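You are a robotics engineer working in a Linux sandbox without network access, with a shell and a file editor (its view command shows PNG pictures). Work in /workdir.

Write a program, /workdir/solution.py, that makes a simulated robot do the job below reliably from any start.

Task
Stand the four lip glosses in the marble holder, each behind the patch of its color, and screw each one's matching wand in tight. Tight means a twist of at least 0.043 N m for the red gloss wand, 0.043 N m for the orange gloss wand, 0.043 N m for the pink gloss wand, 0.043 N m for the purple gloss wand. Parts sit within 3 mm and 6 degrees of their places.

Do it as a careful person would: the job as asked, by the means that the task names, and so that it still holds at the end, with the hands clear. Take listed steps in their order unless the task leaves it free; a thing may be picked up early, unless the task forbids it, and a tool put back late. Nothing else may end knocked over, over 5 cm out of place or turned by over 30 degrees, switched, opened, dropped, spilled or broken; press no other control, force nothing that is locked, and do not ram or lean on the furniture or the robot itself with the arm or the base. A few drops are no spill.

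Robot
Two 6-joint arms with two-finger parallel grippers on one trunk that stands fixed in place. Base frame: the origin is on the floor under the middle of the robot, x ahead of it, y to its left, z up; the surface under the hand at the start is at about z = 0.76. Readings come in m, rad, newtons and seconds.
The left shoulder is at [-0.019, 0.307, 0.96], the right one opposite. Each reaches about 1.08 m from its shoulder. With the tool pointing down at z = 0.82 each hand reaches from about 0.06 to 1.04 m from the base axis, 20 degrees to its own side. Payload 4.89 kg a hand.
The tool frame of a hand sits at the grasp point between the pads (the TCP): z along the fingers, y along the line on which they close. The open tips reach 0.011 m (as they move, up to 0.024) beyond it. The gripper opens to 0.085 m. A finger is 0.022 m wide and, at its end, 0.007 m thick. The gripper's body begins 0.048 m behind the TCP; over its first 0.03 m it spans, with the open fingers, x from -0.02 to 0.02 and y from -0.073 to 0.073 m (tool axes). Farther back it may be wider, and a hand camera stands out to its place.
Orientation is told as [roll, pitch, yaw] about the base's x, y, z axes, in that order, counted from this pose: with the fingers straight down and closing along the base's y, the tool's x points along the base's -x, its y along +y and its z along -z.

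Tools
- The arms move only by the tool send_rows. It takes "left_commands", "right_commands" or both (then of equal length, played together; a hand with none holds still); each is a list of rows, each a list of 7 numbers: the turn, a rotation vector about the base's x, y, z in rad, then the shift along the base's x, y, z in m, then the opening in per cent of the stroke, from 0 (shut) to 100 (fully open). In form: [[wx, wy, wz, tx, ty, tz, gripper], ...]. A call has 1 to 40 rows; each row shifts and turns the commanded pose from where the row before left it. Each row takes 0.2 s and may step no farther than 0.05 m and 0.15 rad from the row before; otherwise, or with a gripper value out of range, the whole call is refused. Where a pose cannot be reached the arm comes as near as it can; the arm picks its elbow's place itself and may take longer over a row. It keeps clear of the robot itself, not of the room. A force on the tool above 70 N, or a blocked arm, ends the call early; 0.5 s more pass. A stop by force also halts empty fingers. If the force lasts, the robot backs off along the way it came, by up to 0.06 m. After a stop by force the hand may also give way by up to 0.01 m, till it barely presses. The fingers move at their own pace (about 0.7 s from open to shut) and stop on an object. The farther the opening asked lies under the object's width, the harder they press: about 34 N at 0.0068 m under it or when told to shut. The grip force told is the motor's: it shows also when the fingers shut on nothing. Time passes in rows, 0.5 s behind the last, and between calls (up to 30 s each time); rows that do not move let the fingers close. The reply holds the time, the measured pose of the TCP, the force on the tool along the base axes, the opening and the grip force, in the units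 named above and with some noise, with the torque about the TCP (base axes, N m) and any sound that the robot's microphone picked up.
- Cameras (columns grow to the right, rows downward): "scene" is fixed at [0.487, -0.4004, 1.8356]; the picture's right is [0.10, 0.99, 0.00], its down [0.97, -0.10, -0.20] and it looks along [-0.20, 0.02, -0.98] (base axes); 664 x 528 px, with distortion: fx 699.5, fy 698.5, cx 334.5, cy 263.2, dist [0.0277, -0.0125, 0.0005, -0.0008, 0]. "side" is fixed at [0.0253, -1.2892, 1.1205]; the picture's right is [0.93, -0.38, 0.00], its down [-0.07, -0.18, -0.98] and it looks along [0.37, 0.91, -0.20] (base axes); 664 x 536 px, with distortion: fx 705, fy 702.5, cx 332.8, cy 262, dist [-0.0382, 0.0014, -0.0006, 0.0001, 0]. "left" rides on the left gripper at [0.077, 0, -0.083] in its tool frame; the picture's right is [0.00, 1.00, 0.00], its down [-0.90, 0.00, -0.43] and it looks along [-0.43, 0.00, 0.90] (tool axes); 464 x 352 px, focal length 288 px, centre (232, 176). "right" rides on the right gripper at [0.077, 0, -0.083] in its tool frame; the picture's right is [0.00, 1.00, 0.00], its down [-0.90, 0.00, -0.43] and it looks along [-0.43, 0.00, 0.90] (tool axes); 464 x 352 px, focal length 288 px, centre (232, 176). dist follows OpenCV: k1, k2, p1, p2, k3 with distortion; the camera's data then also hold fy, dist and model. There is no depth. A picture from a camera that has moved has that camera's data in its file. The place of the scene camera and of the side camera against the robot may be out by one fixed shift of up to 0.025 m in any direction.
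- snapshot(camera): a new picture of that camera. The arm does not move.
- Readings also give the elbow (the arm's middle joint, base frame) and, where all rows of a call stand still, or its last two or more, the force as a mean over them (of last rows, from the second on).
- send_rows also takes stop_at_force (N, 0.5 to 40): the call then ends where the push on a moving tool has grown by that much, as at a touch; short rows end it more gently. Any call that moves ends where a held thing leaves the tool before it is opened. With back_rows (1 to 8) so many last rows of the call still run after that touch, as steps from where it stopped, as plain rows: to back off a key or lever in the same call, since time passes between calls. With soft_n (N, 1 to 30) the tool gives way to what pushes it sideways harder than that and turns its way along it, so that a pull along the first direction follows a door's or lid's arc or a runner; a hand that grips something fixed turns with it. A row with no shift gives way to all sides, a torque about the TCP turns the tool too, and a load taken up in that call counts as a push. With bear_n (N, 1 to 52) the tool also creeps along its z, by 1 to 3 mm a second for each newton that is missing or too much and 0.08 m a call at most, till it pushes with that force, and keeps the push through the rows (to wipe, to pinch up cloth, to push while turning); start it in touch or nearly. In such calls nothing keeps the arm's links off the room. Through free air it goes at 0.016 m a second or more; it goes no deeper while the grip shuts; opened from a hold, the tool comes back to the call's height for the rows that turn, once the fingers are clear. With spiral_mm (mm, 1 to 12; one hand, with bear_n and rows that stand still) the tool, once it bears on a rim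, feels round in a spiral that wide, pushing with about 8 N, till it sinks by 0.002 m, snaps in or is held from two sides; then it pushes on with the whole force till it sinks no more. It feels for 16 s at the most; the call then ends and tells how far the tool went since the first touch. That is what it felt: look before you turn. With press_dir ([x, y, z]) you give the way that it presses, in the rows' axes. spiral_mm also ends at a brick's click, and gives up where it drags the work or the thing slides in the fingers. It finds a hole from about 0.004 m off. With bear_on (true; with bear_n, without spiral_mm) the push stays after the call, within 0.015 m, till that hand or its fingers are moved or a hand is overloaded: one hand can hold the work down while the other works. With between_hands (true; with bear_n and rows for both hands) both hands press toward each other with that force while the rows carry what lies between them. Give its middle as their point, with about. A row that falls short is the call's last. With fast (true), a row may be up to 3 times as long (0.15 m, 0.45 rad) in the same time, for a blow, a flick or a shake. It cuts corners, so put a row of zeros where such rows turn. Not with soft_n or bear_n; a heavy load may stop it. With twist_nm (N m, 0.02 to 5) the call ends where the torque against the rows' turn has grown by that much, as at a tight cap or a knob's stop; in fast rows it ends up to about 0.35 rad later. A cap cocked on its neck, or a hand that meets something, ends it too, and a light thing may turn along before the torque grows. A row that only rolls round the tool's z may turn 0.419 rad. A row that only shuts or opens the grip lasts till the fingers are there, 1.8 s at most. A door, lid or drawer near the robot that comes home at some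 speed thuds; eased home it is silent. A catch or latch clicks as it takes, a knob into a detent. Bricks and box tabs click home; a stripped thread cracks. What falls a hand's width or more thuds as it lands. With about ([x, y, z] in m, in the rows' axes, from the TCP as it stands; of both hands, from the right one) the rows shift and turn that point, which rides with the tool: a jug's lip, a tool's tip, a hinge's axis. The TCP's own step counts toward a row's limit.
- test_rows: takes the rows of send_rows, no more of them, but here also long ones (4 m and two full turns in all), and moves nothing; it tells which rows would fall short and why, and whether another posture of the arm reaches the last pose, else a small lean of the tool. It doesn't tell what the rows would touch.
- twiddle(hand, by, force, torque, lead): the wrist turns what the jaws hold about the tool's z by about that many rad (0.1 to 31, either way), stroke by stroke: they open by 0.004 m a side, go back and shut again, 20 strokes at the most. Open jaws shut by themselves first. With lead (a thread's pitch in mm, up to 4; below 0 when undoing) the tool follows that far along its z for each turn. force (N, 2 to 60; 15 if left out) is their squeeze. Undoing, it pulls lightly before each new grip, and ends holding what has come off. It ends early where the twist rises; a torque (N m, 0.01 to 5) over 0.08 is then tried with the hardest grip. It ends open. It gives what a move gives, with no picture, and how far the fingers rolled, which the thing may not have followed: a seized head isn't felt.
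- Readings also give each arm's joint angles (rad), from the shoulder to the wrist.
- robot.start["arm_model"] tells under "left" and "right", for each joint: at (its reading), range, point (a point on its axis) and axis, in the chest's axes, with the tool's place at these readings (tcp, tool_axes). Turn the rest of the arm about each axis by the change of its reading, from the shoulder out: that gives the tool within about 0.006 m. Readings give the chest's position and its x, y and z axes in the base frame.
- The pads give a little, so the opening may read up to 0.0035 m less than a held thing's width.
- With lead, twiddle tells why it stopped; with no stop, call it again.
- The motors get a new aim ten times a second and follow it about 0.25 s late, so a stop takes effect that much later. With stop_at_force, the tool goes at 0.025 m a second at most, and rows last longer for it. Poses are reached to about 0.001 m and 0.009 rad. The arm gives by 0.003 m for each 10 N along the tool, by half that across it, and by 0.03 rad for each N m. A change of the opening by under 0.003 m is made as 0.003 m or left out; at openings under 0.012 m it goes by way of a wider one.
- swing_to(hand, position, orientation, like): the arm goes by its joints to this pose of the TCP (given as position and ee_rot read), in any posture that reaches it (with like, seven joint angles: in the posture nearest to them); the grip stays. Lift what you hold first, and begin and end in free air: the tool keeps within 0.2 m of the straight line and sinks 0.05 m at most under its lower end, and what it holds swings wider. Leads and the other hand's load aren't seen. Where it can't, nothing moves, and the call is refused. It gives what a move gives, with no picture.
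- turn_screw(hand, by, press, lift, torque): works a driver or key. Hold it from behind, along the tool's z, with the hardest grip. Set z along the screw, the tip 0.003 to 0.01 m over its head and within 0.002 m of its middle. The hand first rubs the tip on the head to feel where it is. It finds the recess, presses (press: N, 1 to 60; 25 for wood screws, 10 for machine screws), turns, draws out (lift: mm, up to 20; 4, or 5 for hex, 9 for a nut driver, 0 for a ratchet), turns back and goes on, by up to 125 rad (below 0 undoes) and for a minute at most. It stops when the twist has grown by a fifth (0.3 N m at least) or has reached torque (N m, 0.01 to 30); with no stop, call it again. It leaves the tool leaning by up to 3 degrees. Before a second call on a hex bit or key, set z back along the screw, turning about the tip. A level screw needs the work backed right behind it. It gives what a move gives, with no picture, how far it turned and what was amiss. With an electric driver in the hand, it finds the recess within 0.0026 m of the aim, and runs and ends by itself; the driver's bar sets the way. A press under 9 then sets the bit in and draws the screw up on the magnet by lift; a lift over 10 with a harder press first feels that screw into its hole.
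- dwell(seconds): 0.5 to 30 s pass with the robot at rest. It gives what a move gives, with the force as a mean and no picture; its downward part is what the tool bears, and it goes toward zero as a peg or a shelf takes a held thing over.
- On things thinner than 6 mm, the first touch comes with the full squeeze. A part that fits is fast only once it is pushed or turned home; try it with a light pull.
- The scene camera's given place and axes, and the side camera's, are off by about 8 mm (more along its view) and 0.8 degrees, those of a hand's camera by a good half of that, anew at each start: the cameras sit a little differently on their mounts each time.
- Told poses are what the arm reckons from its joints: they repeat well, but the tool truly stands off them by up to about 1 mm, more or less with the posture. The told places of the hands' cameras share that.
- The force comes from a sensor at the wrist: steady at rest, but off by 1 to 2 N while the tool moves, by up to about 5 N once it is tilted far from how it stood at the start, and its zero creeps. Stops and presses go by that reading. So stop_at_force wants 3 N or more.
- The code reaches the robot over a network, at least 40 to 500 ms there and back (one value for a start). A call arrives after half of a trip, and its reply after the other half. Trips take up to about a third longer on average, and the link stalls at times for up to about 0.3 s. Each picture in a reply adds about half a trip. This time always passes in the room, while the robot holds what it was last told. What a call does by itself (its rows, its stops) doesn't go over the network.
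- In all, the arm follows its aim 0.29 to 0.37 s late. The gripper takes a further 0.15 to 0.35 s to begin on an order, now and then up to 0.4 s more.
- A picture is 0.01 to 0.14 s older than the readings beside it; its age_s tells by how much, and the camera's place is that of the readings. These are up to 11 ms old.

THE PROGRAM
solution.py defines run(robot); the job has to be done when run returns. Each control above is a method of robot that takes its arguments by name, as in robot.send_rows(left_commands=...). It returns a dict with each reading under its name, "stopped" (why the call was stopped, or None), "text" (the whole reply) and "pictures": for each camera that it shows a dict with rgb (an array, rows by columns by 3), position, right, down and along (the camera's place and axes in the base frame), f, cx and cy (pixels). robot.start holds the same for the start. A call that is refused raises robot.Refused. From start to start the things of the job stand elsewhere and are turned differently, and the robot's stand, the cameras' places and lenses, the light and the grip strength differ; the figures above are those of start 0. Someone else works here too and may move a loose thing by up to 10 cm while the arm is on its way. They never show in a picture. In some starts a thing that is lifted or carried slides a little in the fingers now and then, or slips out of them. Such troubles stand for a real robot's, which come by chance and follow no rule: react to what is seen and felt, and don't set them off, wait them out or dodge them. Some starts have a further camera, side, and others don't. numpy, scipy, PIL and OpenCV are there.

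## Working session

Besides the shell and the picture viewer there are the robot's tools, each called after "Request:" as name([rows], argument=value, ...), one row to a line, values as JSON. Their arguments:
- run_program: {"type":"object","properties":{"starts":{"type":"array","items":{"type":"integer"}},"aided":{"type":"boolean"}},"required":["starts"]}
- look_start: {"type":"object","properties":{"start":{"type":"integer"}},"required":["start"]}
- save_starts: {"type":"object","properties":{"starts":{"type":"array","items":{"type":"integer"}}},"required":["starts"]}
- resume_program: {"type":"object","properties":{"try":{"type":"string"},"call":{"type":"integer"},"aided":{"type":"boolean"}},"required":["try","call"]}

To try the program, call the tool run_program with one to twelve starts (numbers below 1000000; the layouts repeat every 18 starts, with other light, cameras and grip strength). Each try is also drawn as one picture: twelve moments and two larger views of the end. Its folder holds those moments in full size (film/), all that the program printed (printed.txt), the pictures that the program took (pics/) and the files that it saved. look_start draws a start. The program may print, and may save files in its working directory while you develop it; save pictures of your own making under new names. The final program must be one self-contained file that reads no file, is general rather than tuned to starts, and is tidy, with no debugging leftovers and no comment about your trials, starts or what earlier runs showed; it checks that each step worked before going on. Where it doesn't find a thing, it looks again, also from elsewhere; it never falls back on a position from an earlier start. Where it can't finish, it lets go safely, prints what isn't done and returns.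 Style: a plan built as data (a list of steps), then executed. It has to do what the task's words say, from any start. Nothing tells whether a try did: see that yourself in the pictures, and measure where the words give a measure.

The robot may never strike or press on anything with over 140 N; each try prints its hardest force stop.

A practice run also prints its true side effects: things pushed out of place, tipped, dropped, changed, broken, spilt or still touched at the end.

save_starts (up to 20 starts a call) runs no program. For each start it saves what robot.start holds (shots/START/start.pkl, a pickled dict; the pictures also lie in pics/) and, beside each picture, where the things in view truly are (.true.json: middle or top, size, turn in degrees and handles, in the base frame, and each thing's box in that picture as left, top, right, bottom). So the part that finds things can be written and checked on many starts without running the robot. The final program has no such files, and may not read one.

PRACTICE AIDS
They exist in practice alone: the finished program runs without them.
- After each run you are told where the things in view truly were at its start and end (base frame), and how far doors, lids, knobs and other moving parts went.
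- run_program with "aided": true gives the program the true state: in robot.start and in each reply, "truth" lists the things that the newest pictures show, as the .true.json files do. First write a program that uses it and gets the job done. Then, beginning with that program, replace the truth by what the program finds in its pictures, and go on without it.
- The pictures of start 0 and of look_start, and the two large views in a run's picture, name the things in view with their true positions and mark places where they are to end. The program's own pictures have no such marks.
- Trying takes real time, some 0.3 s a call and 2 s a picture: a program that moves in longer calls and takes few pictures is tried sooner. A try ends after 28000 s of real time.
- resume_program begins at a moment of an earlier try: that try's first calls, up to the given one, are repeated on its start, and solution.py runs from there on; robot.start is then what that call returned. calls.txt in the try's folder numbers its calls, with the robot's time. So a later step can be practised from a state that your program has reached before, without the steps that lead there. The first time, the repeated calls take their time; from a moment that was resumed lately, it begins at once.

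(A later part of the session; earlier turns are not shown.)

```bash
cd /workdir; for s in 2 11 0 3; do echo "#### $s"; grep -E "!!|TIGHT|REL (gripped|carried)|out of reach|sound|heard|left the|slip" runs/009_start$s/printed.txt | cut -c1-330; done
```

```text
#### 2
!! moved cal0 {'name': 'hair clip', 'centre': [0.986, 0.4, 0.838], 'size': [0.052, 0.011, 0.007], 'yaw': -43.0, 'tilt': 0, 'foot_top_z': [0.834, 0.841]} {'name': 'hair clip', 'centre': [0.972, 0.385, 0.838], 'size': [0.052, 0.011, 0.007], 'yaw': -51.0, 'tilt': 0, 'foot_top_z': [0.834, 0.841]}
!! moved cal0 {'name': 'hair clip', 'centre': [0.972, 0.385, 0.838], 'size': [0.052, 0.011, 0.007], 'yaw': -51.0, 'tilt': 0, 'foot_top_z': [0.834, 0.841]} {'name': 'hair clip', 'centre': [0.986, 0.4, 0.838], 'size': [0.052, 0.011, 0.007], 'yaw': -43.0, 'tilt': 0, 'foot_top_z': [0.834, 0.841]}
!! moved cal1 {'name': 'hair clip', 'centre': [0.986, 0.4, 0.838], 'size': [0.052, 0.011, 0.007], 'yaw': -43.0, 'tilt': 0, 'foot_top_z': [0.834, 0.841]} {'name': 'hair clip', 'centre': [0.972, 0.385, 0.838], 'size': [0.052, 0.011, 0.007], 'yaw': -51.0, 'tilt': 0, 'foot_top_z': [0.834, 0.841]}
!! moved cal1 {'name': 'hair clip', 'centre': [0.972, 0.385, 0.838], 'size': [0.052, 0.011, 0.007], 'yaw': -51.0, 'tilt': 0, 'foot_top_z': [0.834, 0.841]} {'name': 'hair clip', 'centre': [0.986, 0.4, 0.838], 'size': [0.052, 0.011, 0.007], 'yaw': -43.0, 'tilt': 0, 'foot_top_z': [0.834, 0.841]}
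!! moved cal2 {'name': 'hair clip', 'centre': [0.986, 0.4, 0.838], 'size': [0.052, 0.011, 0.007], 'yaw': -43.0, 'tilt': 0, 'foot_top_z': [0.834, 0.841]} {'name': 'hair clip', 'centre': [0.972, 0.385, 0.838], 'size': [0.052, 0.011, 0.007], 'yaw': -51.0, 'tilt': 0, 'foot_top_z': [0.834, 0.841]}
!! moved cal4 {'name': 'hair clip', 'centre': [0.972, 0.385, 0.838], 'size': [0.052, 0.011, 0.007], 'yaw': -51.0, 'tilt': 0, 'foot_top_z': [0.834, 0.841]} {'name': 'hair clip', 'centre': [0.986, 0.4, 0.838], 'size': [0.052, 0.011, 0.007], 'yaw': -43.0, 'tilt': 0, 'foot_top_z': [0.834, 0.841]}
!! moved survey2 {'name': 'hair clip', 'centre': [0.986, 0.4, 0.838], 'size': [0.052, 0.011, 0.007], 'yaw': -43.0, 'tilt': 0, 'foot_top_z': [0.834, 0.841]} {'name': 'hair clip', 'centre': [0.972, 0.385, 0.838], 'size': [0.052, 0.011, 0.007], 'yaw': -51.0, 'tilt': 0, 'foot_top_z': [0.834, 0.841]}
  REL gripped orange lip gloss [  0.7   0.2 -25.2] -83.0 1
!! moved orange carried {'name': 'hair clip', 'centre': [0.972, 0.385, 0.838], 'size': [0.052, 0.011, 0.007], 'yaw': -51.0, 'tilt': 0, 'foot_top_z': [0.834, 0.841]} {'name': 'hair clip', 'centre': [0.986, 0.4, 0.838], 'size': [0.052, 0.011, 0.007], 'yaw': -43.0, 'tilt': 0, 'foot_top_z': [0.834, 0.841]}
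  REL carried orange lip gloss [  0.5   0.7 -26.3] -45.0 1
!! moved orange above {'name': 'hair clip', 'centre': [0.986, 0.4, 0.838], 'size': [0.052, 0.011, 0.007], 'yaw': -43.0, 'tilt': 0, 'foot_top_z': [0.834, 0.841]} {'name': 'hair clip', 'centre': [0.972, 0.385, 0.838], 'size': [0.052, 0.011, 0.007], 'yaw': -51.0, 'tilt': 0, 'foot_top_z': [0.834, 0.841]}
!! moved orange above {'name': 'hair clip', 'centre': [0.972, 0.385, 0.838], 'size': [0.052, 0.011, 0.007], 'yaw': -51.0, 'tilt': 0, 'foot_top_z': [0.834, 0.841]} {'name': 'hair clip', 'centre': [0.986, 0.4, 0.838], 'size': [0.052, 0.011, 0.007], 'yaw': -43.0, 'tilt': 0, 'foot_top_z': [0.834, 0.841]}
!! moved orange placed {'name': 'hair clip', 'centre': [0.986, 0.4, 0.838], 'size': [0.052, 0.011, 0.007], 'yaw': -43.0, 'tilt': 0, 'foot_top_z': [0.834, 0.841]} {'name': 'hair clip', 'centre': [0.972, 0.385, 0.838], 'size': [0.052, 0.011, 0.007], 'yaw': -51.0, 'tilt': 0, 'foot_top_z': [0.834, 0.841]}
!! moved orange placed {'name': 'hair clip', 'centre': [0.972, 0.385, 0.838], 'size': [0.052, 0.011, 0.007], 'yaw': -51.0, 'tilt': 0, 'foot_top_z': [0.834, 0.841]} {'name': 'hair clip', 'centre': [0.986, 0.4, 0.838], 'size': [0.052, 0.011, 0.007], 'yaw': -43.0, 'tilt': 0, 'foot_top_z': [0.834, 0.841]}
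!! moved pink look {'name': 'hair clip', 'centre': [0.986, 0.4, 0.838], 'size': [0.052, 0.011, 0.007], 'yaw': -43.0, 'tilt': 0, 'foot_top_z': [0.834, 0.841]} {'name': 'hair clip', 'centre': [0.972, 0.385, 0.838], 'size': [0.052, 0.011, 0.007], 'yaw': -51.0, 'tilt': 0, 'foot_top_z': [0.834, 0.841]}
  REL gripped pink lip gloss [ -0.1   0.4 -24.6] -82.0 1
!! moved pink carried {'name': 'hair clip', 'centre': [0.972, 0.385, 0.838], 'size': [0.052, 0.011, 0.007], 'yaw': -51.0, 'tilt': 0, 'foot_top_z': [0.834, 0.841]} {'name': 'hair clip', 'centre': [0.986, 0.4, 0.838], 'size': [0.052, 0.011, 0.007], 'yaw': -43.0, 'tilt': 0, 'foot_top_z': [0.834, 0.841]}
  REL carried pink lip gloss [ -0.5   0.1 -25.6] -45.0 1
!! moved pink above {'name': 'hair clip', 'centre': [0.986, 0.4, 0.838], 'size': [0.052, 0.011, 0.007], 'yaw': -43.0, 'tilt': 0, 'foot_top_z': [0.834, 0.841]} {'name': 'hair clip', 'centre': [0.972, 0.385, 0.838], 'size': [0.052, 0.011, 0.007], 'yaw': -51.0, 'tilt': 0, 'foot_top_z': [0.834, 0.841]}
!! moved pink above {'name': 'hair clip', 'centre': [0.972, 0.385, 0.838], 'size': [0.052, 0.011, 0.007], 'yaw': -51.0, 'tilt': 0, 'foot_top_z': [0.834, 0.841]} {'name': 'hair clip', 'centre': [0.986, 0.4, 0.838], 'size': [0.052, 0.011, 0.007], 'yaw': -43.0, 'tilt': 0, 'foot_top_z': [0.834, 0.841]}
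!! moved pink placed {'name': 'hair clip', 'centre': [0.986, 0.4, 0.838], 'size': [0.052, 0.011, 0.007], 'yaw': -43.0, 'tilt': 0, 'foot_top_z': [0.834, 0.841]} {'name': 'hair clip', 'centre': [0.972, 0.385, 0.838], 'size': [0.052, 0.011, 0.007], 'yaw': -51.0, 'tilt': 0, 'foot_top_z': [0.834, 0.841]}
!! moved pink placed {'name': 'hair clip', 'centre': [0.972, 0.385, 0.838], 'size': [0.052, 0.011, 0.007], 'yaw': -51.0, 'tilt': 0, 'foot_top_z': [0.834, 0.841]} {'name': 'hair clip', 'centre': [0.986, 0.4, 0.838], 'size': [0.052, 0.011, 0.007], 'yaw': -43.0, 'tilt': 0, 'foot_top_z': [0.834, 0.841]}
!! moved purple look {'name': 'hair clip', 'centre': [0.986, 0.4, 0.838], 'size': [0.052, 0.011, 0.007], 'yaw': -43.0, 'tilt': 0, 'foot_top_z': [0.834, 0.841]} {'name': 'hair clip', 'centre': [0.972, 0.385, 0.838], 'size': [0.052, 0.011, 0.007], 'yaw': -51.0, 'tilt': 0, 'foot_top_z': [0.834, 0.841]}
!! moved purple look {'name': 'hair clip', 'centre': [0.972, 0.385, 0.838], 'size': [0.052, 0.011, 0.007], 'yaw': -51.0, 'tilt': 0, 'foot_top_z': [0.834, 0.841]} {'name': 'hair clip', 'centre': [0.986, 0.4, 0.838], 'size': [0.052, 0.011, 0.007], 'yaw': -43.0, 'tilt': 0, 'foot_top_z': [0.834, 0.841]}
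!! moved purple hover {'name': 'hair clip', 'centre': [0.986, 0.4, 0.838], 'size': [0.052, 0.011, 0.007], 'yaw': -43.0, 'tilt': 0, 'foot_top_z': [0.834, 0.841]} {'name': 'hair clip', 'centre': [0.972, 0.385, 0.838], 'size': [0.052, 0.011, 0.007], 'yaw': -51.0, 'tilt': 0, 'foot_top_z': [0.834, 0.841]}
!! moved purple hover {'name': 'hair clip', 'centre': [0.972, 0.385, 0.838], 'size': [0.052, 0.011, 0.007], 'yaw': -51.0, 'tilt': 0, 'foot_top_z': [0.834, 0.841]} {'name': 'hair clip', 'centre': [0.986, 0.4, 0.838], 'size': [0.052, 0.011, 0.007], 'yaw': -43.0, 'tilt': 0, 'foot_top_z': [0.834, 0.841]}
!! moved purple gripped {'name': 'hair clip', 'centre': [0.986, 0.4, 0.838], 'size': [0.052, 0.011, 0.007], 'yaw': -43.0, 'tilt': 0, 'foot_top_z': [0.834, 0.841]} {'name': 'hair clip', 'centre': [0.972, 0.385, 0.838], 'size': [0.052, 0.011, 0.007], 'yaw': -51.0, 'tilt': 0, 'foot_top_z': [0.834, 0.841]}
  REL gripped purple lip gloss [  0.9   0.5 -24.8] 8.0 0
  REL carried purple lip gloss [  0.7   0.5 -25.1] 45.0 0
!! rim
!! moved purple spiral {'name': 'hair clip', 'centre': [0.972, 0.385, 0.838], 'size': [0.052, 0.011, 0.007], 'yaw': -51.0, 'tilt': 0, 'foot_top_z': [0.834, 0.841]} {'name': 'hair clip', 'centre': [0.986, 0.4, 0.838], 'size': [0.052, 0.011, 0.007], 'yaw': -43.0, 'tilt': 0, 'foot_top_z': [0.834, 0.841]}
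!! moved purple placed {'name': 'hair clip', 'centre': [0.986, 0.4, 0.838], 'size': [0.052, 0.011, 0.007], 'yaw': -43.0, 'tilt': 0, 'foot_top_z': [0.834, 0.841]} {'name': 'hair clip', 'centre': [0.972, 0.385, 0.838], 'size': [0.052, 0.011, 0.007], 'yaw': -51.0, 'tilt': 0, 'foot_top_z': [0.834, 0.841]}
!! moved cal0 {'name': 'hair clip', 'centre': [0.972, 0.385, 0.838], 'size': [0.052, 0.011, 0.007], 'yaw': -51.0, 'tilt': 0, 'foot_top_z': [0.834, 0.841]} {'name': 'hair clip', 'centre': [0.986, 0.4, 0.838], 'size': [0.052, 0.011, 0.007], 'yaw': -43.0, 'tilt': 0, 'foot_top_z': [0.834, 0.841]}
!! moved cal1 {'name': 'hair clip', 'centre': [0.986, 0.4, 0.838], 'size': [0.052, 0.011, 0.007], 'yaw': -43.0, 'tilt': 0, 'foot_top_z': [0.834, 0.841]} {'name': 'hair clip', 'centre': [0.972, 0.385, 0.838], 'size': [0.052, 0.011, 0.007], 'yaw': -51.0, 'tilt': 0, 'foot_top_z': [0.834, 0.841]}
!! moved cal1 {'name': 'hair clip', 'centre': [0.972, 0.385, 0.838], 'size': [0.052, 0.011, 0.007], 'yaw': -51.0, 'tilt': 0, 'foot_top_z': [0.834, 0.841]} {'name': 'hair clip', 'centre': [0.986, 0.4, 0.838], 'size': [0.052, 0.011, 0.007], 'yaw': -43.0, 'tilt': 0, 'foot_top_z': [0.834, 0.841]}
!! moved cal2 {'name': 'hair clip', 'centre': [0.986, 0.4, 0.838], 'size': [0.052, 0.011, 0.007], 'yaw': -43.0, 'tilt': 0, 'foot_top_z': [0.834, 0.841]} {'name': 'hair clip', 'centre': [0.972, 0.385, 0.838], 'size': [0.052, 0.011, 0.007], 'yaw': -51.0, 'tilt': 0, 'foot_top_z': [0.834, 0.841]}
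!! moved cal4 {'name': 'hair clip', 'centre': [0.972, 0.385, 0.838], 'size': [0.052, 0.011, 0.007], 'yaw': -51.0, 'tilt': 0, 'foot_top_z': [0.834, 0.841]} {'name': 'hair clip', 'centre': [0.986, 0.4, 0.838], 'size': [0.052, 0.011, 0.007], 'yaw': -43.0, 'tilt': 0, 'foot_top_z': [0.834, 0.841]}
!! moved red look {'name': 'hair clip', 'centre': [0.986, 0.4, 0.838], 'size': [0.052, 0.011, 0.007], 'yaw': -43.0, 'tilt': 0, 'foot_top_z': [0.834, 0.841]} {'name': 'hair clip', 'centre': [0.972, 0.385, 0.838], 'size': [0.052, 0.011, 0.007], 'yaw': -51.0, 'tilt': 0, 'foot_top_z': [0.834, 0.841]}
!! moved red look {'name': 'hair clip', 'centre': [0.972, 0.385, 0.838], 'size': [0.052, 0.011, 0.007], 'yaw': -51.0, 'tilt': 0, 'foot_top_z': [0.834, 0.841]} {'name': 'hair clip', 'centre': [0.986, 0.4, 0.838], 'size': [0.052, 0.011, 0.007], 'yaw': -43.0, 'tilt': 0, 'foot_top_z': [0.834, 0.841]}
!! moved red hover {'name': 'hair clip', 'centre': [0.986, 0.4, 0.838], 'size': [0.052, 0.011, 0.007], 'yaw': -43.0, 'tilt': 0, 'foot_top_z': [0.834, 0.841]} {'name': 'hair clip', 'centre': [0.972, 0.385, 0.838], 'size': [0.052, 0.011, 0.007], 'yaw': -51.0, 'tilt': 0, 'foot_top_z': [0.834, 0.841]}
!! moved red hover {'name': 'hair clip', 'centre': [0.972, 0.385, 0.838], 'size': [0.052, 0.011, 0.007], 'yaw': -51.0, 'tilt': 0, 'foot_top_z': [0.834, 0.841]} {'name': 'hair clip', 'centre': [0.986, 0.4, 0.838], 'size': [0.052, 0.011, 0.007], 'yaw': -43.0, 'tilt': 0, 'foot_top_z': [0.834, 0.841]}
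!! moved red gripped {'name': 'hair clip', 'centre': [0.986, 0.4, 0.838], 'size': [0.052, 0.011, 0.007], 'yaw': -43.0, 'tilt': 0, 'foot_top_z': [0.834, 0.841]} {'name': 'hair clip', 'centre': [0.972, 0.385, 0.838], 'size': [0.052, 0.011, 0.007], 'yaw': -51.0, 'tilt': 0, 'foot_top_z': [0.834, 0.841]}
!! moved red gripped {'name': 'hair clip', 'centre': [0.972, 0.385, 0.838], 'size': [0.052, 0.011, 0.007], 'yaw': -51.0, 'tilt': 0, 'foot_top_z': [0.834, 0.841]} {'name': 'hair clip', 'centre': [0.986, 0.4, 0.838], 'size': [0.052, 0.011, 0.007], 'yaw': -43.0, 'tilt': 0, 'foot_top_z': [0.834, 0.841]}
  REL gripped red lip gloss [  0.4   0.1 -25.6] 133.0 0
!! moved red carried {'name': 'hair clip', 'centre': [0.986, 0.4, 0.838], 'size': [0.052, 0.011, 0.007], 'yaw': -43.0, 'tilt': 0, 'foot_top_z': [0.834, 0.841]} {'name': 'hair clip', 'centre': [0.972, 0.385, 0.838], 'size': [0.052, 0.011, 0.007], 'yaw': -51.0, 'tilt': 0, 'foot_top_z': [0.834, 0.841]}
!! moved red carried {'name': 'hair clip', 'centre': [0.972, 0.385, 0.838], 'size': [0.052, 0.011, 0.007], 'yaw': -51.0, 'tilt': 0, 'foot_top_z': [0.834, 0.841]} {'name': 'hair clip', 'centre': [0.986, 0.4, 0.838], 'size': [0.052, 0.011, 0.007], 'yaw': -43.0, 'tilt': 0, 'foot_top_z': [0.834, 0.841]}
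  REL carried red lip gloss [  0.8  -0.1 -26.5] 135.0 0
!! moved red above {'name': 'hair clip', 'centre': [0.986, 0.4, 0.838], 'size': [0.052, 0.011, 0.007], 'yaw': -43.0, 'tilt': 0, 'foot_top_z': [0.834, 0.841]} {'name': 'hair clip', 'centre': [0.972, 0.385, 0.838], 'size': [0.052, 0.011, 0.007], 'yaw': -51.0, 'tilt': 0, 'foot_top_z': [0.834, 0.841]}
!! moved red above {'name': 'hair clip', 'centre': [0.972, 0.385, 0.838], 'size': [0.052, 0.011, 0.007], 'yaw': -51.0, 'tilt': 0, 'foot_top_z': [0.834, 0.841]} {'name': 'hair clip', 'centre': [0.986, 0.4, 0.838], 'size': [0.052, 0.011, 0.007], 'yaw': -43.0, 'tilt': 0, 'foot_top_z': [0.834, 0.841]}
!! moved red placed {'name': 'hair clip', 'centre': [0.986, 0.4, 0.838], 'size': [0.052, 0.011, 0.007], 'yaw': -43.0, 'tilt': 0, 'foot_top_z': [0.834, 0.841]} {'name': 'hair clip', 'centre': [0.972, 0.385, 0.838], 'size': [0.052, 0.011, 0.007], 'yaw': -51.0, 'tilt': 0, 'foot_top_z': [0.834, 0.841]}
!! moved red placed {'name': 'hair clip', 'centre': [0.972, 0.385, 0.838], 'size': [0.052, 0.011, 0.007], 'yaw': -51.0, 'tilt': 0, 'foot_top_z': [0.834, 0.841]} {'name': 'hair clip', 'centre': [0.986, 0.4, 0.838], 'size': [0.052, 0.011, 0.007], 'yaw': -43.0, 'tilt': 0, 'foot_top_z': [0.834, 0.841]}
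  REL gripped red gloss wand [  0.7   0.5 -32.4] -55.0 0
!! moved red wcarried {'name': 'hair clip', 'centre': [0.986, 0.4, 0.838], 'size': [0.052, 0.011, 0.007], 'yaw': -43.0, 'tilt': 0, 'foot_top_z': [0.834, 0.841]} {'name': 'hair clip', 'centre': [0.972, 0.385, 0.838], 'size': [0.052, 0.011, 0.007], 'yaw': -51.0, 'tilt': 0, 'foot_top_z': [0.834, 0.841]}
!! moved red wcarried {'name': 'hair clip', 'centre': [0.972, 0.385, 0.838], 'size': [0.052, 0.011, 0.007], 'yaw': -51.0, 'tilt': 0, 'foot_top_z': [0.834, 0.841]} {'name': 'hair clip', 'centre': [0.986, 0.4, 0.838], 'size': [0.052, 0.011, 0.007], 'yaw': -43.0, 'tilt': 0, 'foot_top_z': [0.834, 0.841]}
  REL carried red gloss wand [  0.9   1.2 -32.3] -44.0 0
!! moved red wabove {'name': 'hair clip', 'centre': [0.986, 0.4, 0.838], 'size': [0.052, 0.011, 0.007], 'yaw': -43.0, 'tilt': 0, 'foot_top_z': [0.834, 0.841]} {'name': 'hair clip', 'centre': [0.972, 0.385, 0.838], 'size': [0.052, 0.011, 0.007], 'yaw': -51.0, 'tilt': 0, 'foot_top_z': [0.834, 0.841]}
!! moved red wabove {'name': 'hair clip', 'centre': [0.972, 0.385, 0.838], 'size': [0.052, 0.011, 0.007], 'yaw': -51.0, 'tilt': 0, 'foot_top_z': [0.834, 0.841]} {'name': 'hair clip', 'centre': [0.986, 0.4, 0.838], 'size': [0.052, 0.011, 0.007], 'yaw': -43.0, 'tilt': 0, 'foot_top_z': [0.834, 0.841]}
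!! moved red win {'name': 'hair clip', 'centre': [0.986, 0.4, 0.838], 'size': [0.052, 0.011, 0.007], 'yaw': -43.0, 'tilt': 0, 'foot_top_z': [0.834, 0.841]} {'name': 'hair clip', 'centre': [0.972, 0.385, 0.838], 'size': [0.052, 0.011, 0.007], 'yaw': -51.0, 'tilt': 0, 'foot_top_z': [0.834, 0.841]}
!! moved red win {'name': 'hair clip', 'centre': [0.972, 0.385, 0.838], 'size': [0.052, 0.011, 0.007], 'yaw': -51.0, 'tilt': 0, 'foot_top_z': [0.834, 0.841]} {'name': 'hair clip', 'centre': [0.986, 0.4, 0.838], 'size': [0.052, 0.011, 0.007], 'yaw': -43.0, 'tilt': 0, 'foot_top_z': [0.834, 0.841]}
!! moved red wrest {'name': 'hair clip', 'centre': [0.986, 0.4, 0.838], 'size': [0.052, 0.011, 0.007], 'yaw': -43.0, 'tilt': 0, 'foot_top_z': [0.834, 0.841]} {'name': 'hair clip', 'centre': [0.972, 0.385, 0.838], 'size': [0.052, 0.011, 0.007], 'yaw': -51.0, 'tilt': 0, 'foot_top_z': [0.834, 0.841]}
< truncated lines 63-236 >
...clip', 'centre': [0.986, 0.187, 0.838], 'size': [0.052, 0.011, 0.007], 'yaw': -43.0, 'tilt': 0, 'foot_top_z': [0.834, 0.841]} {'name': 'hair clip', 'centre': [0.972, 0.173, 0.838], 'size': [0.052, 0.011, 0.007], 'yaw': -51.0, 'tilt': 0, 'foot_top_z': [0.834, 0.841]}
!! moved red spiral {'name': 'hair clip', 'centre': [0.972, 0.173, 0.838], 'size': [0.052, 0.011, 0.007], 'yaw': -51.0, 'tilt': 0, 'foot_top_z': [0.834, 0.841]} {'name': 'hair clip', 'centre': [0.986, 0.187, 0.838], 'size': [0.052, 0.011, 0.007], 'yaw': -43.0, 'tilt': 0, 'foot_top_z': [0.834, 0.841]}
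!! moved red placed {'name': 'hair clip', 'centre': [0.986, 0.187, 0.838], 'size': [0.052, 0.011, 0.007], 'yaw': -43.0, 'tilt': 0, 'foot_top_z': [0.834, 0.841]} {'name': 'hair clip', 'centre': [0.972, 0.173, 0.838], 'size': [0.052, 0.011, 0.007], 'yaw': -51.0, 'tilt': 0, 'foot_top_z': [0.834, 0.841]}
!! moved red placed {'name': 'hair clip', 'centre': [0.972, 0.173, 0.838], 'size': [0.052, 0.011, 0.007], 'yaw': -51.0, 'tilt': 0, 'foot_top_z': [0.834, 0.841]} {'name': 'hair clip', 'centre': [0.986, 0.187, 0.838], 'size': [0.052, 0.011, 0.007], 'yaw': -43.0, 'tilt': 0, 'foot_top_z': [0.834, 0.841]}
  REL gripped orange lip gloss [  0.3   0.4 -25. ] -60.0 1
!! moved orange carried {'name': 'hair clip', 'centre': [0.986, 0.187, 0.838], 'size': [0.052, 0.011, 0.007], 'yaw': -43.0, 'tilt': 0, 'foot_top_z': [0.834, 0.841]} {'name': 'hair clip', 'centre': [0.972, 0.173, 0.838], 'size': [0.052, 0.011, 0.007], 'yaw': -51.0, 'tilt': 0, 'foot_top_z': [0.834, 0.841]}
!! moved orange carried {'name': 'hair clip', 'centre': [0.972, 0.173, 0.838], 'size': [0.052, 0.011, 0.007], 'yaw': -51.0, 'tilt': 0, 'foot_top_z': [0.834, 0.841]} {'name': 'hair clip', 'centre': [0.986, 0.187, 0.838], 'size': [0.052, 0.011, 0.007], 'yaw': -43.0, 'tilt': 0, 'foot_top_z': [0.834, 0.841]}
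  REL carried orange lip gloss [  0.8  -0.3 -25. ] -135.0 0
!! moved orange above {'name': 'hair clip', 'centre': [0.986, 0.187, 0.838], 'size': [0.052, 0.011, 0.007], 'yaw': -43.0, 'tilt': 0, 'foot_top_z': [0.834, 0.841]} {'name': 'hair clip', 'centre': [0.972, 0.173, 0.838], 'size': [0.052, 0.011, 0.007], 'yaw': -51.0, 'tilt': 0, 'foot_top_z': [0.834, 0.841]}
!! moved orange above {'name': 'hair clip', 'centre': [0.972, 0.173, 0.838], 'size': [0.052, 0.011, 0.007], 'yaw': -51.0, 'tilt': 0, 'foot_top_z': [0.834, 0.841]} {'name': 'hair clip', 'centre': [0.986, 0.187, 0.838], 'size': [0.052, 0.011, 0.007], 'yaw': -43.0, 'tilt': 0, 'foot_top_z': [0.834, 0.841]}
!! rim
!! moved orange rim {'name': 'hair clip', 'centre': [0.986, 0.187, 0.838], 'size': [0.052, 0.011, 0.007], 'yaw': -43.0, 'tilt': 0, 'foot_top_z': [0.834, 0.841]} {'name': 'hair clip', 'centre': [0.972, 0.173, 0.838], 'size': [0.052, 0.011, 0.007], 'yaw': -51.0, 'tilt': 0, 'foot_top_z': [0.834, 0.841]}
!! moved orange rim {'name': 'hair clip', 'centre': [0.972, 0.173, 0.838], 'size': [0.052, 0.011, 0.007], 'yaw': -51.0, 'tilt': 0, 'foot_top_z': [0.834, 0.841]} {'name': 'hair clip', 'centre': [0.986, 0.187, 0.838], 'size': [0.052, 0.011, 0.007], 'yaw': -43.0, 'tilt': 0, 'foot_top_z': [0.834, 0.841]}
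!! moved orange spiral {'name': 'hair clip', 'centre': [0.986, 0.187, 0.838], 'size': [0.052, 0.011, 0.007], 'yaw': -43.0, 'tilt': 0, 'foot_top_z': [0.834, 0.841]} {'name': 'hair clip', 'centre': [0.972, 0.173, 0.838], 'size': [0.052, 0.011, 0.007], 'yaw': -51.0, 'tilt': 0, 'foot_top_z': [0.834, 0.841]}
!! moved orange spiral {'name': 'hair clip', 'centre': [0.972, 0.173, 0.838], 'size': [0.052, 0.011, 0.007], 'yaw': -51.0, 'tilt': 0, 'foot_top_z': [0.834, 0.841]} {'name': 'hair clip', 'centre': [0.986, 0.187, 0.838], 'size': [0.052, 0.011, 0.007], 'yaw': -43.0, 'tilt': 0, 'foot_top_z': [0.834, 0.841]}
!! moved orange placed {'name': 'hair clip', 'centre': [0.986, 0.187, 0.838], 'size': [0.052, 0.011, 0.007], 'yaw': -43.0, 'tilt': 0, 'foot_top_z': [0.834, 0.841]} {'name': 'hair clip', 'centre': [0.972, 0.173, 0.838], 'size': [0.052, 0.011, 0.007], 'yaw': -51.0, 'tilt': 0, 'foot_top_z': [0.834, 0.841]}
!! moved orange placed {'name': 'hair clip', 'centre': [0.972, 0.173, 0.838], 'size': [0.052, 0.011, 0.007], 'yaw': -51.0, 'tilt': 0, 'foot_top_z': [0.834, 0.841]} {'name': 'hair clip', 'centre': [0.986, 0.187, 0.838], 'size': [0.052, 0.011, 0.007], 'yaw': -43.0, 'tilt': 0, 'foot_top_z': [0.834, 0.841]}
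!! moved pink look {'name': 'hair clip', 'centre': [0.986, 0.187, 0.838], 'size': [0.052, 0.011, 0.007], 'yaw': -43.0, 'tilt': 0, 'foot_top_z': [0.834, 0.841]} {'name': 'hair clip', 'centre': [0.972, 0.173, 0.838], 'size': [0.052, 0.011, 0.007], 'yaw': -51.0, 'tilt': 0, 'foot_top_z': [0.834, 0.841]}
!! moved pink look {'name': 'hair clip', 'centre': [0.972, 0.173, 0.838], 'size': [0.052, 0.011, 0.007], 'yaw': -51.0, 'tilt': 0, 'foot_top_z': [0.834, 0.841]} {'name': 'hair clip', 'centre': [0.986, 0.187, 0.838], 'size': [0.052, 0.011, 0.007], 'yaw': -43.0, 'tilt': 0, 'foot_top_z': [0.834, 0.841]}
!! moved pink hover {'name': 'hair clip', 'centre': [0.986, 0.187, 0.838], 'size': [0.052, 0.011, 0.007], 'yaw': -43.0, 'tilt': 0, 'foot_top_z': [0.834, 0.841]} {'name': 'hair clip', 'centre': [0.972, 0.173, 0.838], 'size': [0.052, 0.011, 0.007], 'yaw': -51.0, 'tilt': 0, 'foot_top_z': [0.834, 0.841]}
!! moved pink hover {'name': 'hair clip', 'centre': [0.972, 0.173, 0.838], 'size': [0.052, 0.011, 0.007], 'yaw': -51.0, 'tilt': 0, 'foot_top_z': [0.834, 0.841]} {'name': 'hair clip', 'centre': [0.986, 0.187, 0.838], 'size': [0.052, 0.011, 0.007], 'yaw': -43.0, 'tilt': 0, 'foot_top_z': [0.834, 0.841]}
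!! moved pink gripped {'name': 'hair clip', 'centre': [0.986, 0.187, 0.838], 'size': [0.052, 0.011, 0.007], 'yaw': -43.0, 'tilt': 0, 'foot_top_z': [0.834, 0.841]} {'name': 'hair clip', 'centre': [0.972, 0.173, 0.838], 'size': [0.052, 0.011, 0.007], 'yaw': -51.0, 'tilt': 0, 'foot_top_z': [0.834, 0.841]}
!! moved pink gripped {'name': 'hair clip', 'centre': [0.972, 0.173, 0.838], 'size': [0.052, 0.011, 0.007], 'yaw': -51.0, 'tilt': 0, 'foot_top_z': [0.834, 0.841]} {'name': 'hair clip', 'centre': [0.986, 0.187, 0.838], 'size': [0.052, 0.011, 0.007], 'yaw': -43.0, 'tilt': 0, 'foot_top_z': [0.834, 0.841]}
  REL gripped pink lip gloss [ -0.5  -0.5 -25.1] 7.0 1
t 89.9 p [0.7219, -0.0286, 0.9183] e [-68.3 118.8   0.3] rot [0.005, 0.002, 0.433] F [0.5, 0.2, 0.6] Tz 0.02 gap 0.0086 0.1 ['heard: thud', 'stopped in row 4 (right hand): the held thing left the tool; the commanded pose is now the measured one']
!! moved pink carried {'name': 'hair clip', 'centre': [0.986, 0.187, 0.838], 'size': [0.052, 0.011, 0.007], 'yaw': -43.0, 'tilt': 0, 'foot_top_z': [0.834, 0.841]} {'name': 'hair clip', 'centre': [0.972, 0.173, 0.838], 'size': [0.052, 0.011, 0.007], 'yaw': -51.0, 'tilt': 0, 'foot_top_z': [0.834, 0.841]}
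!! moved pink carried {'name': 'hair clip', 'centre': [0.972, 0.173, 0.838], 'size': [0.052, 0.011, 0.007], 'yaw': -51.0, 'tilt': 0, 'foot_top_z': [0.834, 0.841]} {'name': 'hair clip', 'centre': [0.986, 0.187, 0.838], 'size': [0.052, 0.011, 0.007], 'yaw': -43.0, 'tilt': 0, 'foot_top_z': [0.834, 0.841]}
  REL carried pink lip gloss [  -8.5   77.9 -123.7] 12.0 1
!! lost
!! moved pink lost {'name': 'hair clip', 'centre': [0.986, 0.187, 0.838], 'size': [0.052, 0.011, 0.007], 'yaw': -43.0, 'tilt': 0, 'foot_top_z': [0.834, 0.841]} {'name': 'hair clip', 'centre': [0.972, 0.173, 0.838], 'size': [0.052, 0.011, 0.007], 'yaw': -51.0, 'tilt': 0, 'foot_top_z': [0.834, 0.841]}
!! moved pink lost {'name': 'hair clip', 'centre': [0.972, 0.173, 0.838], 'size': [0.052, 0.011, 0.007], 'yaw': -51.0, 'tilt': 0, 'foot_top_z': [0.834, 0.841]} {'name': 'hair clip', 'centre': [0.986, 0.187, 0.838], 'size': [0.052, 0.011, 0.007], 'yaw': -43.0, 'tilt': 0, 'foot_top_z': [0.834, 0.841]}
  REL gripped purple lip gloss [ -0.1  -0.7 -24.9] -56.0 1
!! moved purple carried {'name': 'hair clip', 'centre': [0.986, 0.187, 0.838], 'size': [0.052, 0.011, 0.007], 'yaw': -43.0, 'tilt': 0, 'foot_top_z': [0.834, 0.841]} {'name': 'hair clip', 'centre': [0.972, 0.173, 0.838], 'size': [0.052, 0.011, 0.007], 'yaw': -51.0, 'tilt': 0, 'foot_top_z': [0.834, 0.841]}
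  REL carried purple lip gloss [ -0.2  -0.7 -25.4] -45.0 0
  REL gripped red gloss wand [ -0.3  -1.1 -32.8] -66.0 0
!! moved red wcarried {'name': 'hair clip', 'centre': [0.972, 0.173, 0.838], 'size': [0.052, 0.011, 0.007], 'yaw': -51.0, 'tilt': 0, 'foot_top_z': [0.834, 0.841]} {'name': 'hair clip', 'centre': [0.986, 0.187, 0.838], 'size': [0.052, 0.011, 0.007], 'yaw': -43.0, 'tilt': 0, 'foot_top_z': [0.834, 0.841]}
  REL carried red gloss wand [ -0.3  -0.9 -32.9] -45.0 0
!! moved red wabove {'name': 'hair clip', 'centre': [0.986, 0.187, 0.838], 'size': [0.052, 0.011, 0.007], 'yaw': -43.0, 'tilt': 0, 'foot_top_z': [0.834, 0.841]} {'name': 'hair clip', 'centre': [0.972, 0.173, 0.838], 'size': [0.052, 0.011, 0.007], 'yaw': -51.0, 'tilt': 0, 'foot_top_z': [0.834, 0.841]}
!! moved red wabove {'name': 'hair clip', 'centre': [0.972, 0.173, 0.838], 'size': [0.052, 0.011, 0.007], 'yaw': -51.0, 'tilt': 0, 'foot_top_z': [0.834, 0.841]} {'name': 'hair clip', 'centre': [0.986, 0.187, 0.838], 'size': [0.052, 0.011, 0.007], 'yaw': -43.0, 'tilt': 0, 'foot_top_z': [0.834, 0.841]}
!! moved red win {'name': 'hair clip', 'centre': [0.986, 0.187, 0.838], 'size': [0.052, 0.011, 0.007], 'yaw': -43.0, 'tilt': 0, 'foot_top_z': [0.834, 0.841]} {'name': 'hair clip', 'centre': [0.972, 0.173, 0.838], 'size': [0.052, 0.011, 0.007], 'yaw': -51.0, 'tilt': 0, 'foot_top_z': [0.834, 0.841]}
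!! moved red win {'name': 'hair clip', 'centre': [0.972, 0.173, 0.838], 'size': [0.052, 0.011, 0.007], 'yaw': -51.0, 'tilt': 0, 'foot_top_z': [0.834, 0.841]} {'name': 'hair clip', 'centre': [0.986, 0.187, 0.838], 'size': [0.052, 0.011, 0.007], 'yaw': -43.0, 'tilt': 0, 'foot_top_z': [0.834, 0.841]}
!! moved red wrest {'name': 'hair clip', 'centre': [0.986, 0.187, 0.838], 'size': [0.052, 0.011, 0.007], 'yaw': -43.0, 'tilt': 0, 'foot_top_z': [0.834, 0.841]} {'name': 'hair clip', 'centre': [0.972, 0.173, 0.838], 'size': [0.052, 0.011, 0.007], 'yaw': -51.0, 'tilt': 0, 'foot_top_z': [0.834, 0.841]}
!! moved red wrest {'name': 'hair clip', 'centre': [0.972, 0.173, 0.838], 'size': [0.052, 0.011, 0.007], 'yaw': -51.0, 'tilt': 0, 'foot_top_z': [0.834, 0.841]} {'name': 'hair clip', 'centre': [0.986, 0.187, 0.838], 'size': [0.052, 0.011, 0.007], 'yaw': -43.0, 'tilt': 0, 'foot_top_z': [0.834, 0.841]}
TIGHT 7.169881723373112 0.5499999999999998 13 0.0
!! moved red wdone {'name': 'hair clip', 'centre': [0.986, 0.187, 0.838], 'size': [0.052, 0.011, 0.007], 'yaw': -43.0, 'tilt': 0, 'foot_top_z': [0.834, 0.841]} {'name': 'hair clip', 'centre': [0.972, 0.173, 0.838], 'size': [0.052, 0.011, 0.007], 'yaw': -51.0, 'tilt': 0, 'foot_top_z': [0.834, 0.841]}
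!! moved red wdone {'name': 'hair clip', 'centre': [0.972, 0.173, 0.838], 'size': [0.052, 0.011, 0.007], 'yaw': -51.0, 'tilt': 0, 'foot_top_z': [0.834, 0.841]} {'name': 'hair clip', 'centre': [0.986, 0.187, 0.838], 'size': [0.052, 0.011, 0.007], 'yaw': -43.0, 'tilt': 0, 'foot_top_z': [0.834, 0.841]}
  REL gripped orange gloss wand [ -0.5  -0.8 -33. ] -66.0 0
!! moved orange wcarried {'name': 'hair clip', 'centre': [0.986, 0.187, 0.838], 'size': [0.052, 0.011, 0.007], 'yaw': -43.0, 'tilt': 0, 'foot_top_z': [0.834, 0.841]} {'name': 'hair clip', 'centre': [0.972, 0.173, 0.838], 'size': [0.052, 0.011, 0.007], 'yaw': -51.0, 'tilt': 0, 'foot_top_z': [0.834, 0.841]}
!! moved orange wcarried {'name': 'hair clip', 'centre': [0.972, 0.173, 0.838], 'size': [0.052, 0.011, 0.007], 'yaw': -51.0, 'tilt': 0, 'foot_top_z': [0.834, 0.841]} {'name': 'hair clip', 'centre': [0.986, 0.187, 0.838], 'size': [0.052, 0.011, 0.007], 'yaw': -43.0, 'tilt': 0, 'foot_top_z': [0.834, 0.841]}
  REL carried orange gloss wand [  0.1  -1.1 -34.1] -59.0 0
!! moved orange wabove {'name': 'hair clip', 'centre': [0.986, 0.187, 0.838], 'size': [0.052, 0.011, 0.007], 'yaw': -43.0, 'tilt': 0, 'foot_top_z': [0.834, 0.841]} {'name': 'hair clip', 'centre': [0.972, 0.173, 0.838], 'size': [0.052, 0.011, 0.007], 'yaw': -51.0, 'tilt': 0, 'foot_top_z': [0.834, 0.841]}
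!! moved orange wabove {'name': 'hair clip', 'centre': [0.972, 0.173, 0.838], 'size': [0.052, 0.011, 0.007], 'yaw': -51.0, 'tilt': 0, 'foot_top_z': [0.834, 0.841]} {'name': 'hair clip', 'centre': [0.986, 0.187, 0.838], 'size': [0.052, 0.011, 0.007], 'yaw': -43.0, 'tilt': 0, 'foot_top_z': [0.834, 0.841]}
!! moved orange win {'name': 'hair clip', 'centre': [0.986, 0.187, 0.838], 'size': [0.052, 0.011, 0.007], 'yaw': -43.0, 'tilt': 0, 'foot_top_z': [0.834, 0.841]} {'name': 'hair clip', 'centre': [0.972, 0.173, 0.838], 'size': [0.052, 0.011, 0.007], 'yaw': -51.0, 'tilt': 0, 'foot_top_z': [0.834, 0.841]}
!! moved orange win {'name': 'hair clip', 'centre': [0.972, 0.173, 0.838], 'size': [0.052, 0.011, 0.007], 'yaw': -51.0, 'tilt': 0, 'foot_top_z': [0.834, 0.841]} {'name': 'hair clip', 'centre': [0.986, 0.187, 0.838], 'size': [0.052, 0.011, 0.007], 'yaw': -43.0, 'tilt': 0, 'foot_top_z': [0.834, 0.841]}
!! moved orange wrest {'name': 'hair clip', 'centre': [0.986, 0.187, 0.838], 'size': [0.052, 0.011, 0.007], 'yaw': -43.0, 'tilt': 0, 'foot_top_z': [0.834, 0.841]} {'name': 'hair clip', 'centre': [0.972, 0.173, 0.838], 'size': [0.052, 0.011, 0.007], 'yaw': -51.0, 'tilt': 0, 'foot_top_z': [0.834, 0.841]}
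!! moved orange wrest {'name': 'hair clip', 'centre': [0.972, 0.173, 0.838], 'size': [0.052, 0.011, 0.007], 'yaw': -51.0, 'tilt': 0, 'foot_top_z': [0.834, 0.841]} {'name': 'hair clip', 'centre': [0.986, 0.187, 0.838], 'size': [0.052, 0.011, 0.007], 'yaw': -43.0, 'tilt': 0, 'foot_top_z': [0.834, 0.841]}
TIGHT 7.351918831087257 0.5580000000000003 13 0.02
!! moved orange wdone {'name': 'hair clip', 'centre': [0.986, 0.187, 0.838], 'size': [0.052, 0.011, 0.007], 'yaw': -43.0, 'tilt': 0, 'foot_top_z': [0.834, 0.841]} {'name': 'hair clip', 'centre': [0.972, 0.173, 0.838], 'size': [0.052, 0.011, 0.007], 'yaw': -51.0, 'tilt': 0, 'foot_top_z': [0.834, 0.841]}
!! moved orange wdone {'name': 'hair clip', 'centre': [0.972, 0.173, 0.838], 'size': [0.052, 0.011, 0.007], 'yaw': -51.0, 'tilt': 0, 'foot_top_z': [0.834, 0.841]} {'name': 'hair clip', 'centre': [0.986, 0.187, 0.838], 'size': [0.052, 0.011, 0.007], 'yaw': -43.0, 'tilt': 0, 'foot_top_z': [0.834, 0.841]}
  REL gripped purple gloss wand [  0.3  -0.5 -33.3] -66.0 0
!! moved purple wcarried {'name': 'hair clip', 'centre': [0.986, 0.187, 0.838], 'size': [0.052, 0.011, 0.007], 'yaw': -43.0, 'tilt': 0, 'foot_top_z': [0.834, 0.841]} {'name': 'hair clip', 'centre': [0.972, 0.173, 0.838], 'size': [0.052, 0.011, 0.007], 'yaw': -51.0, 'tilt': 0, 'foot_top_z': [0.834, 0.841]}
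  REL carried purple gloss wand [ -0.1  -0.4 -33.7] -45.0 0
TIGHT 12.287791976058546 0.3889999999999998 9 0.28
```

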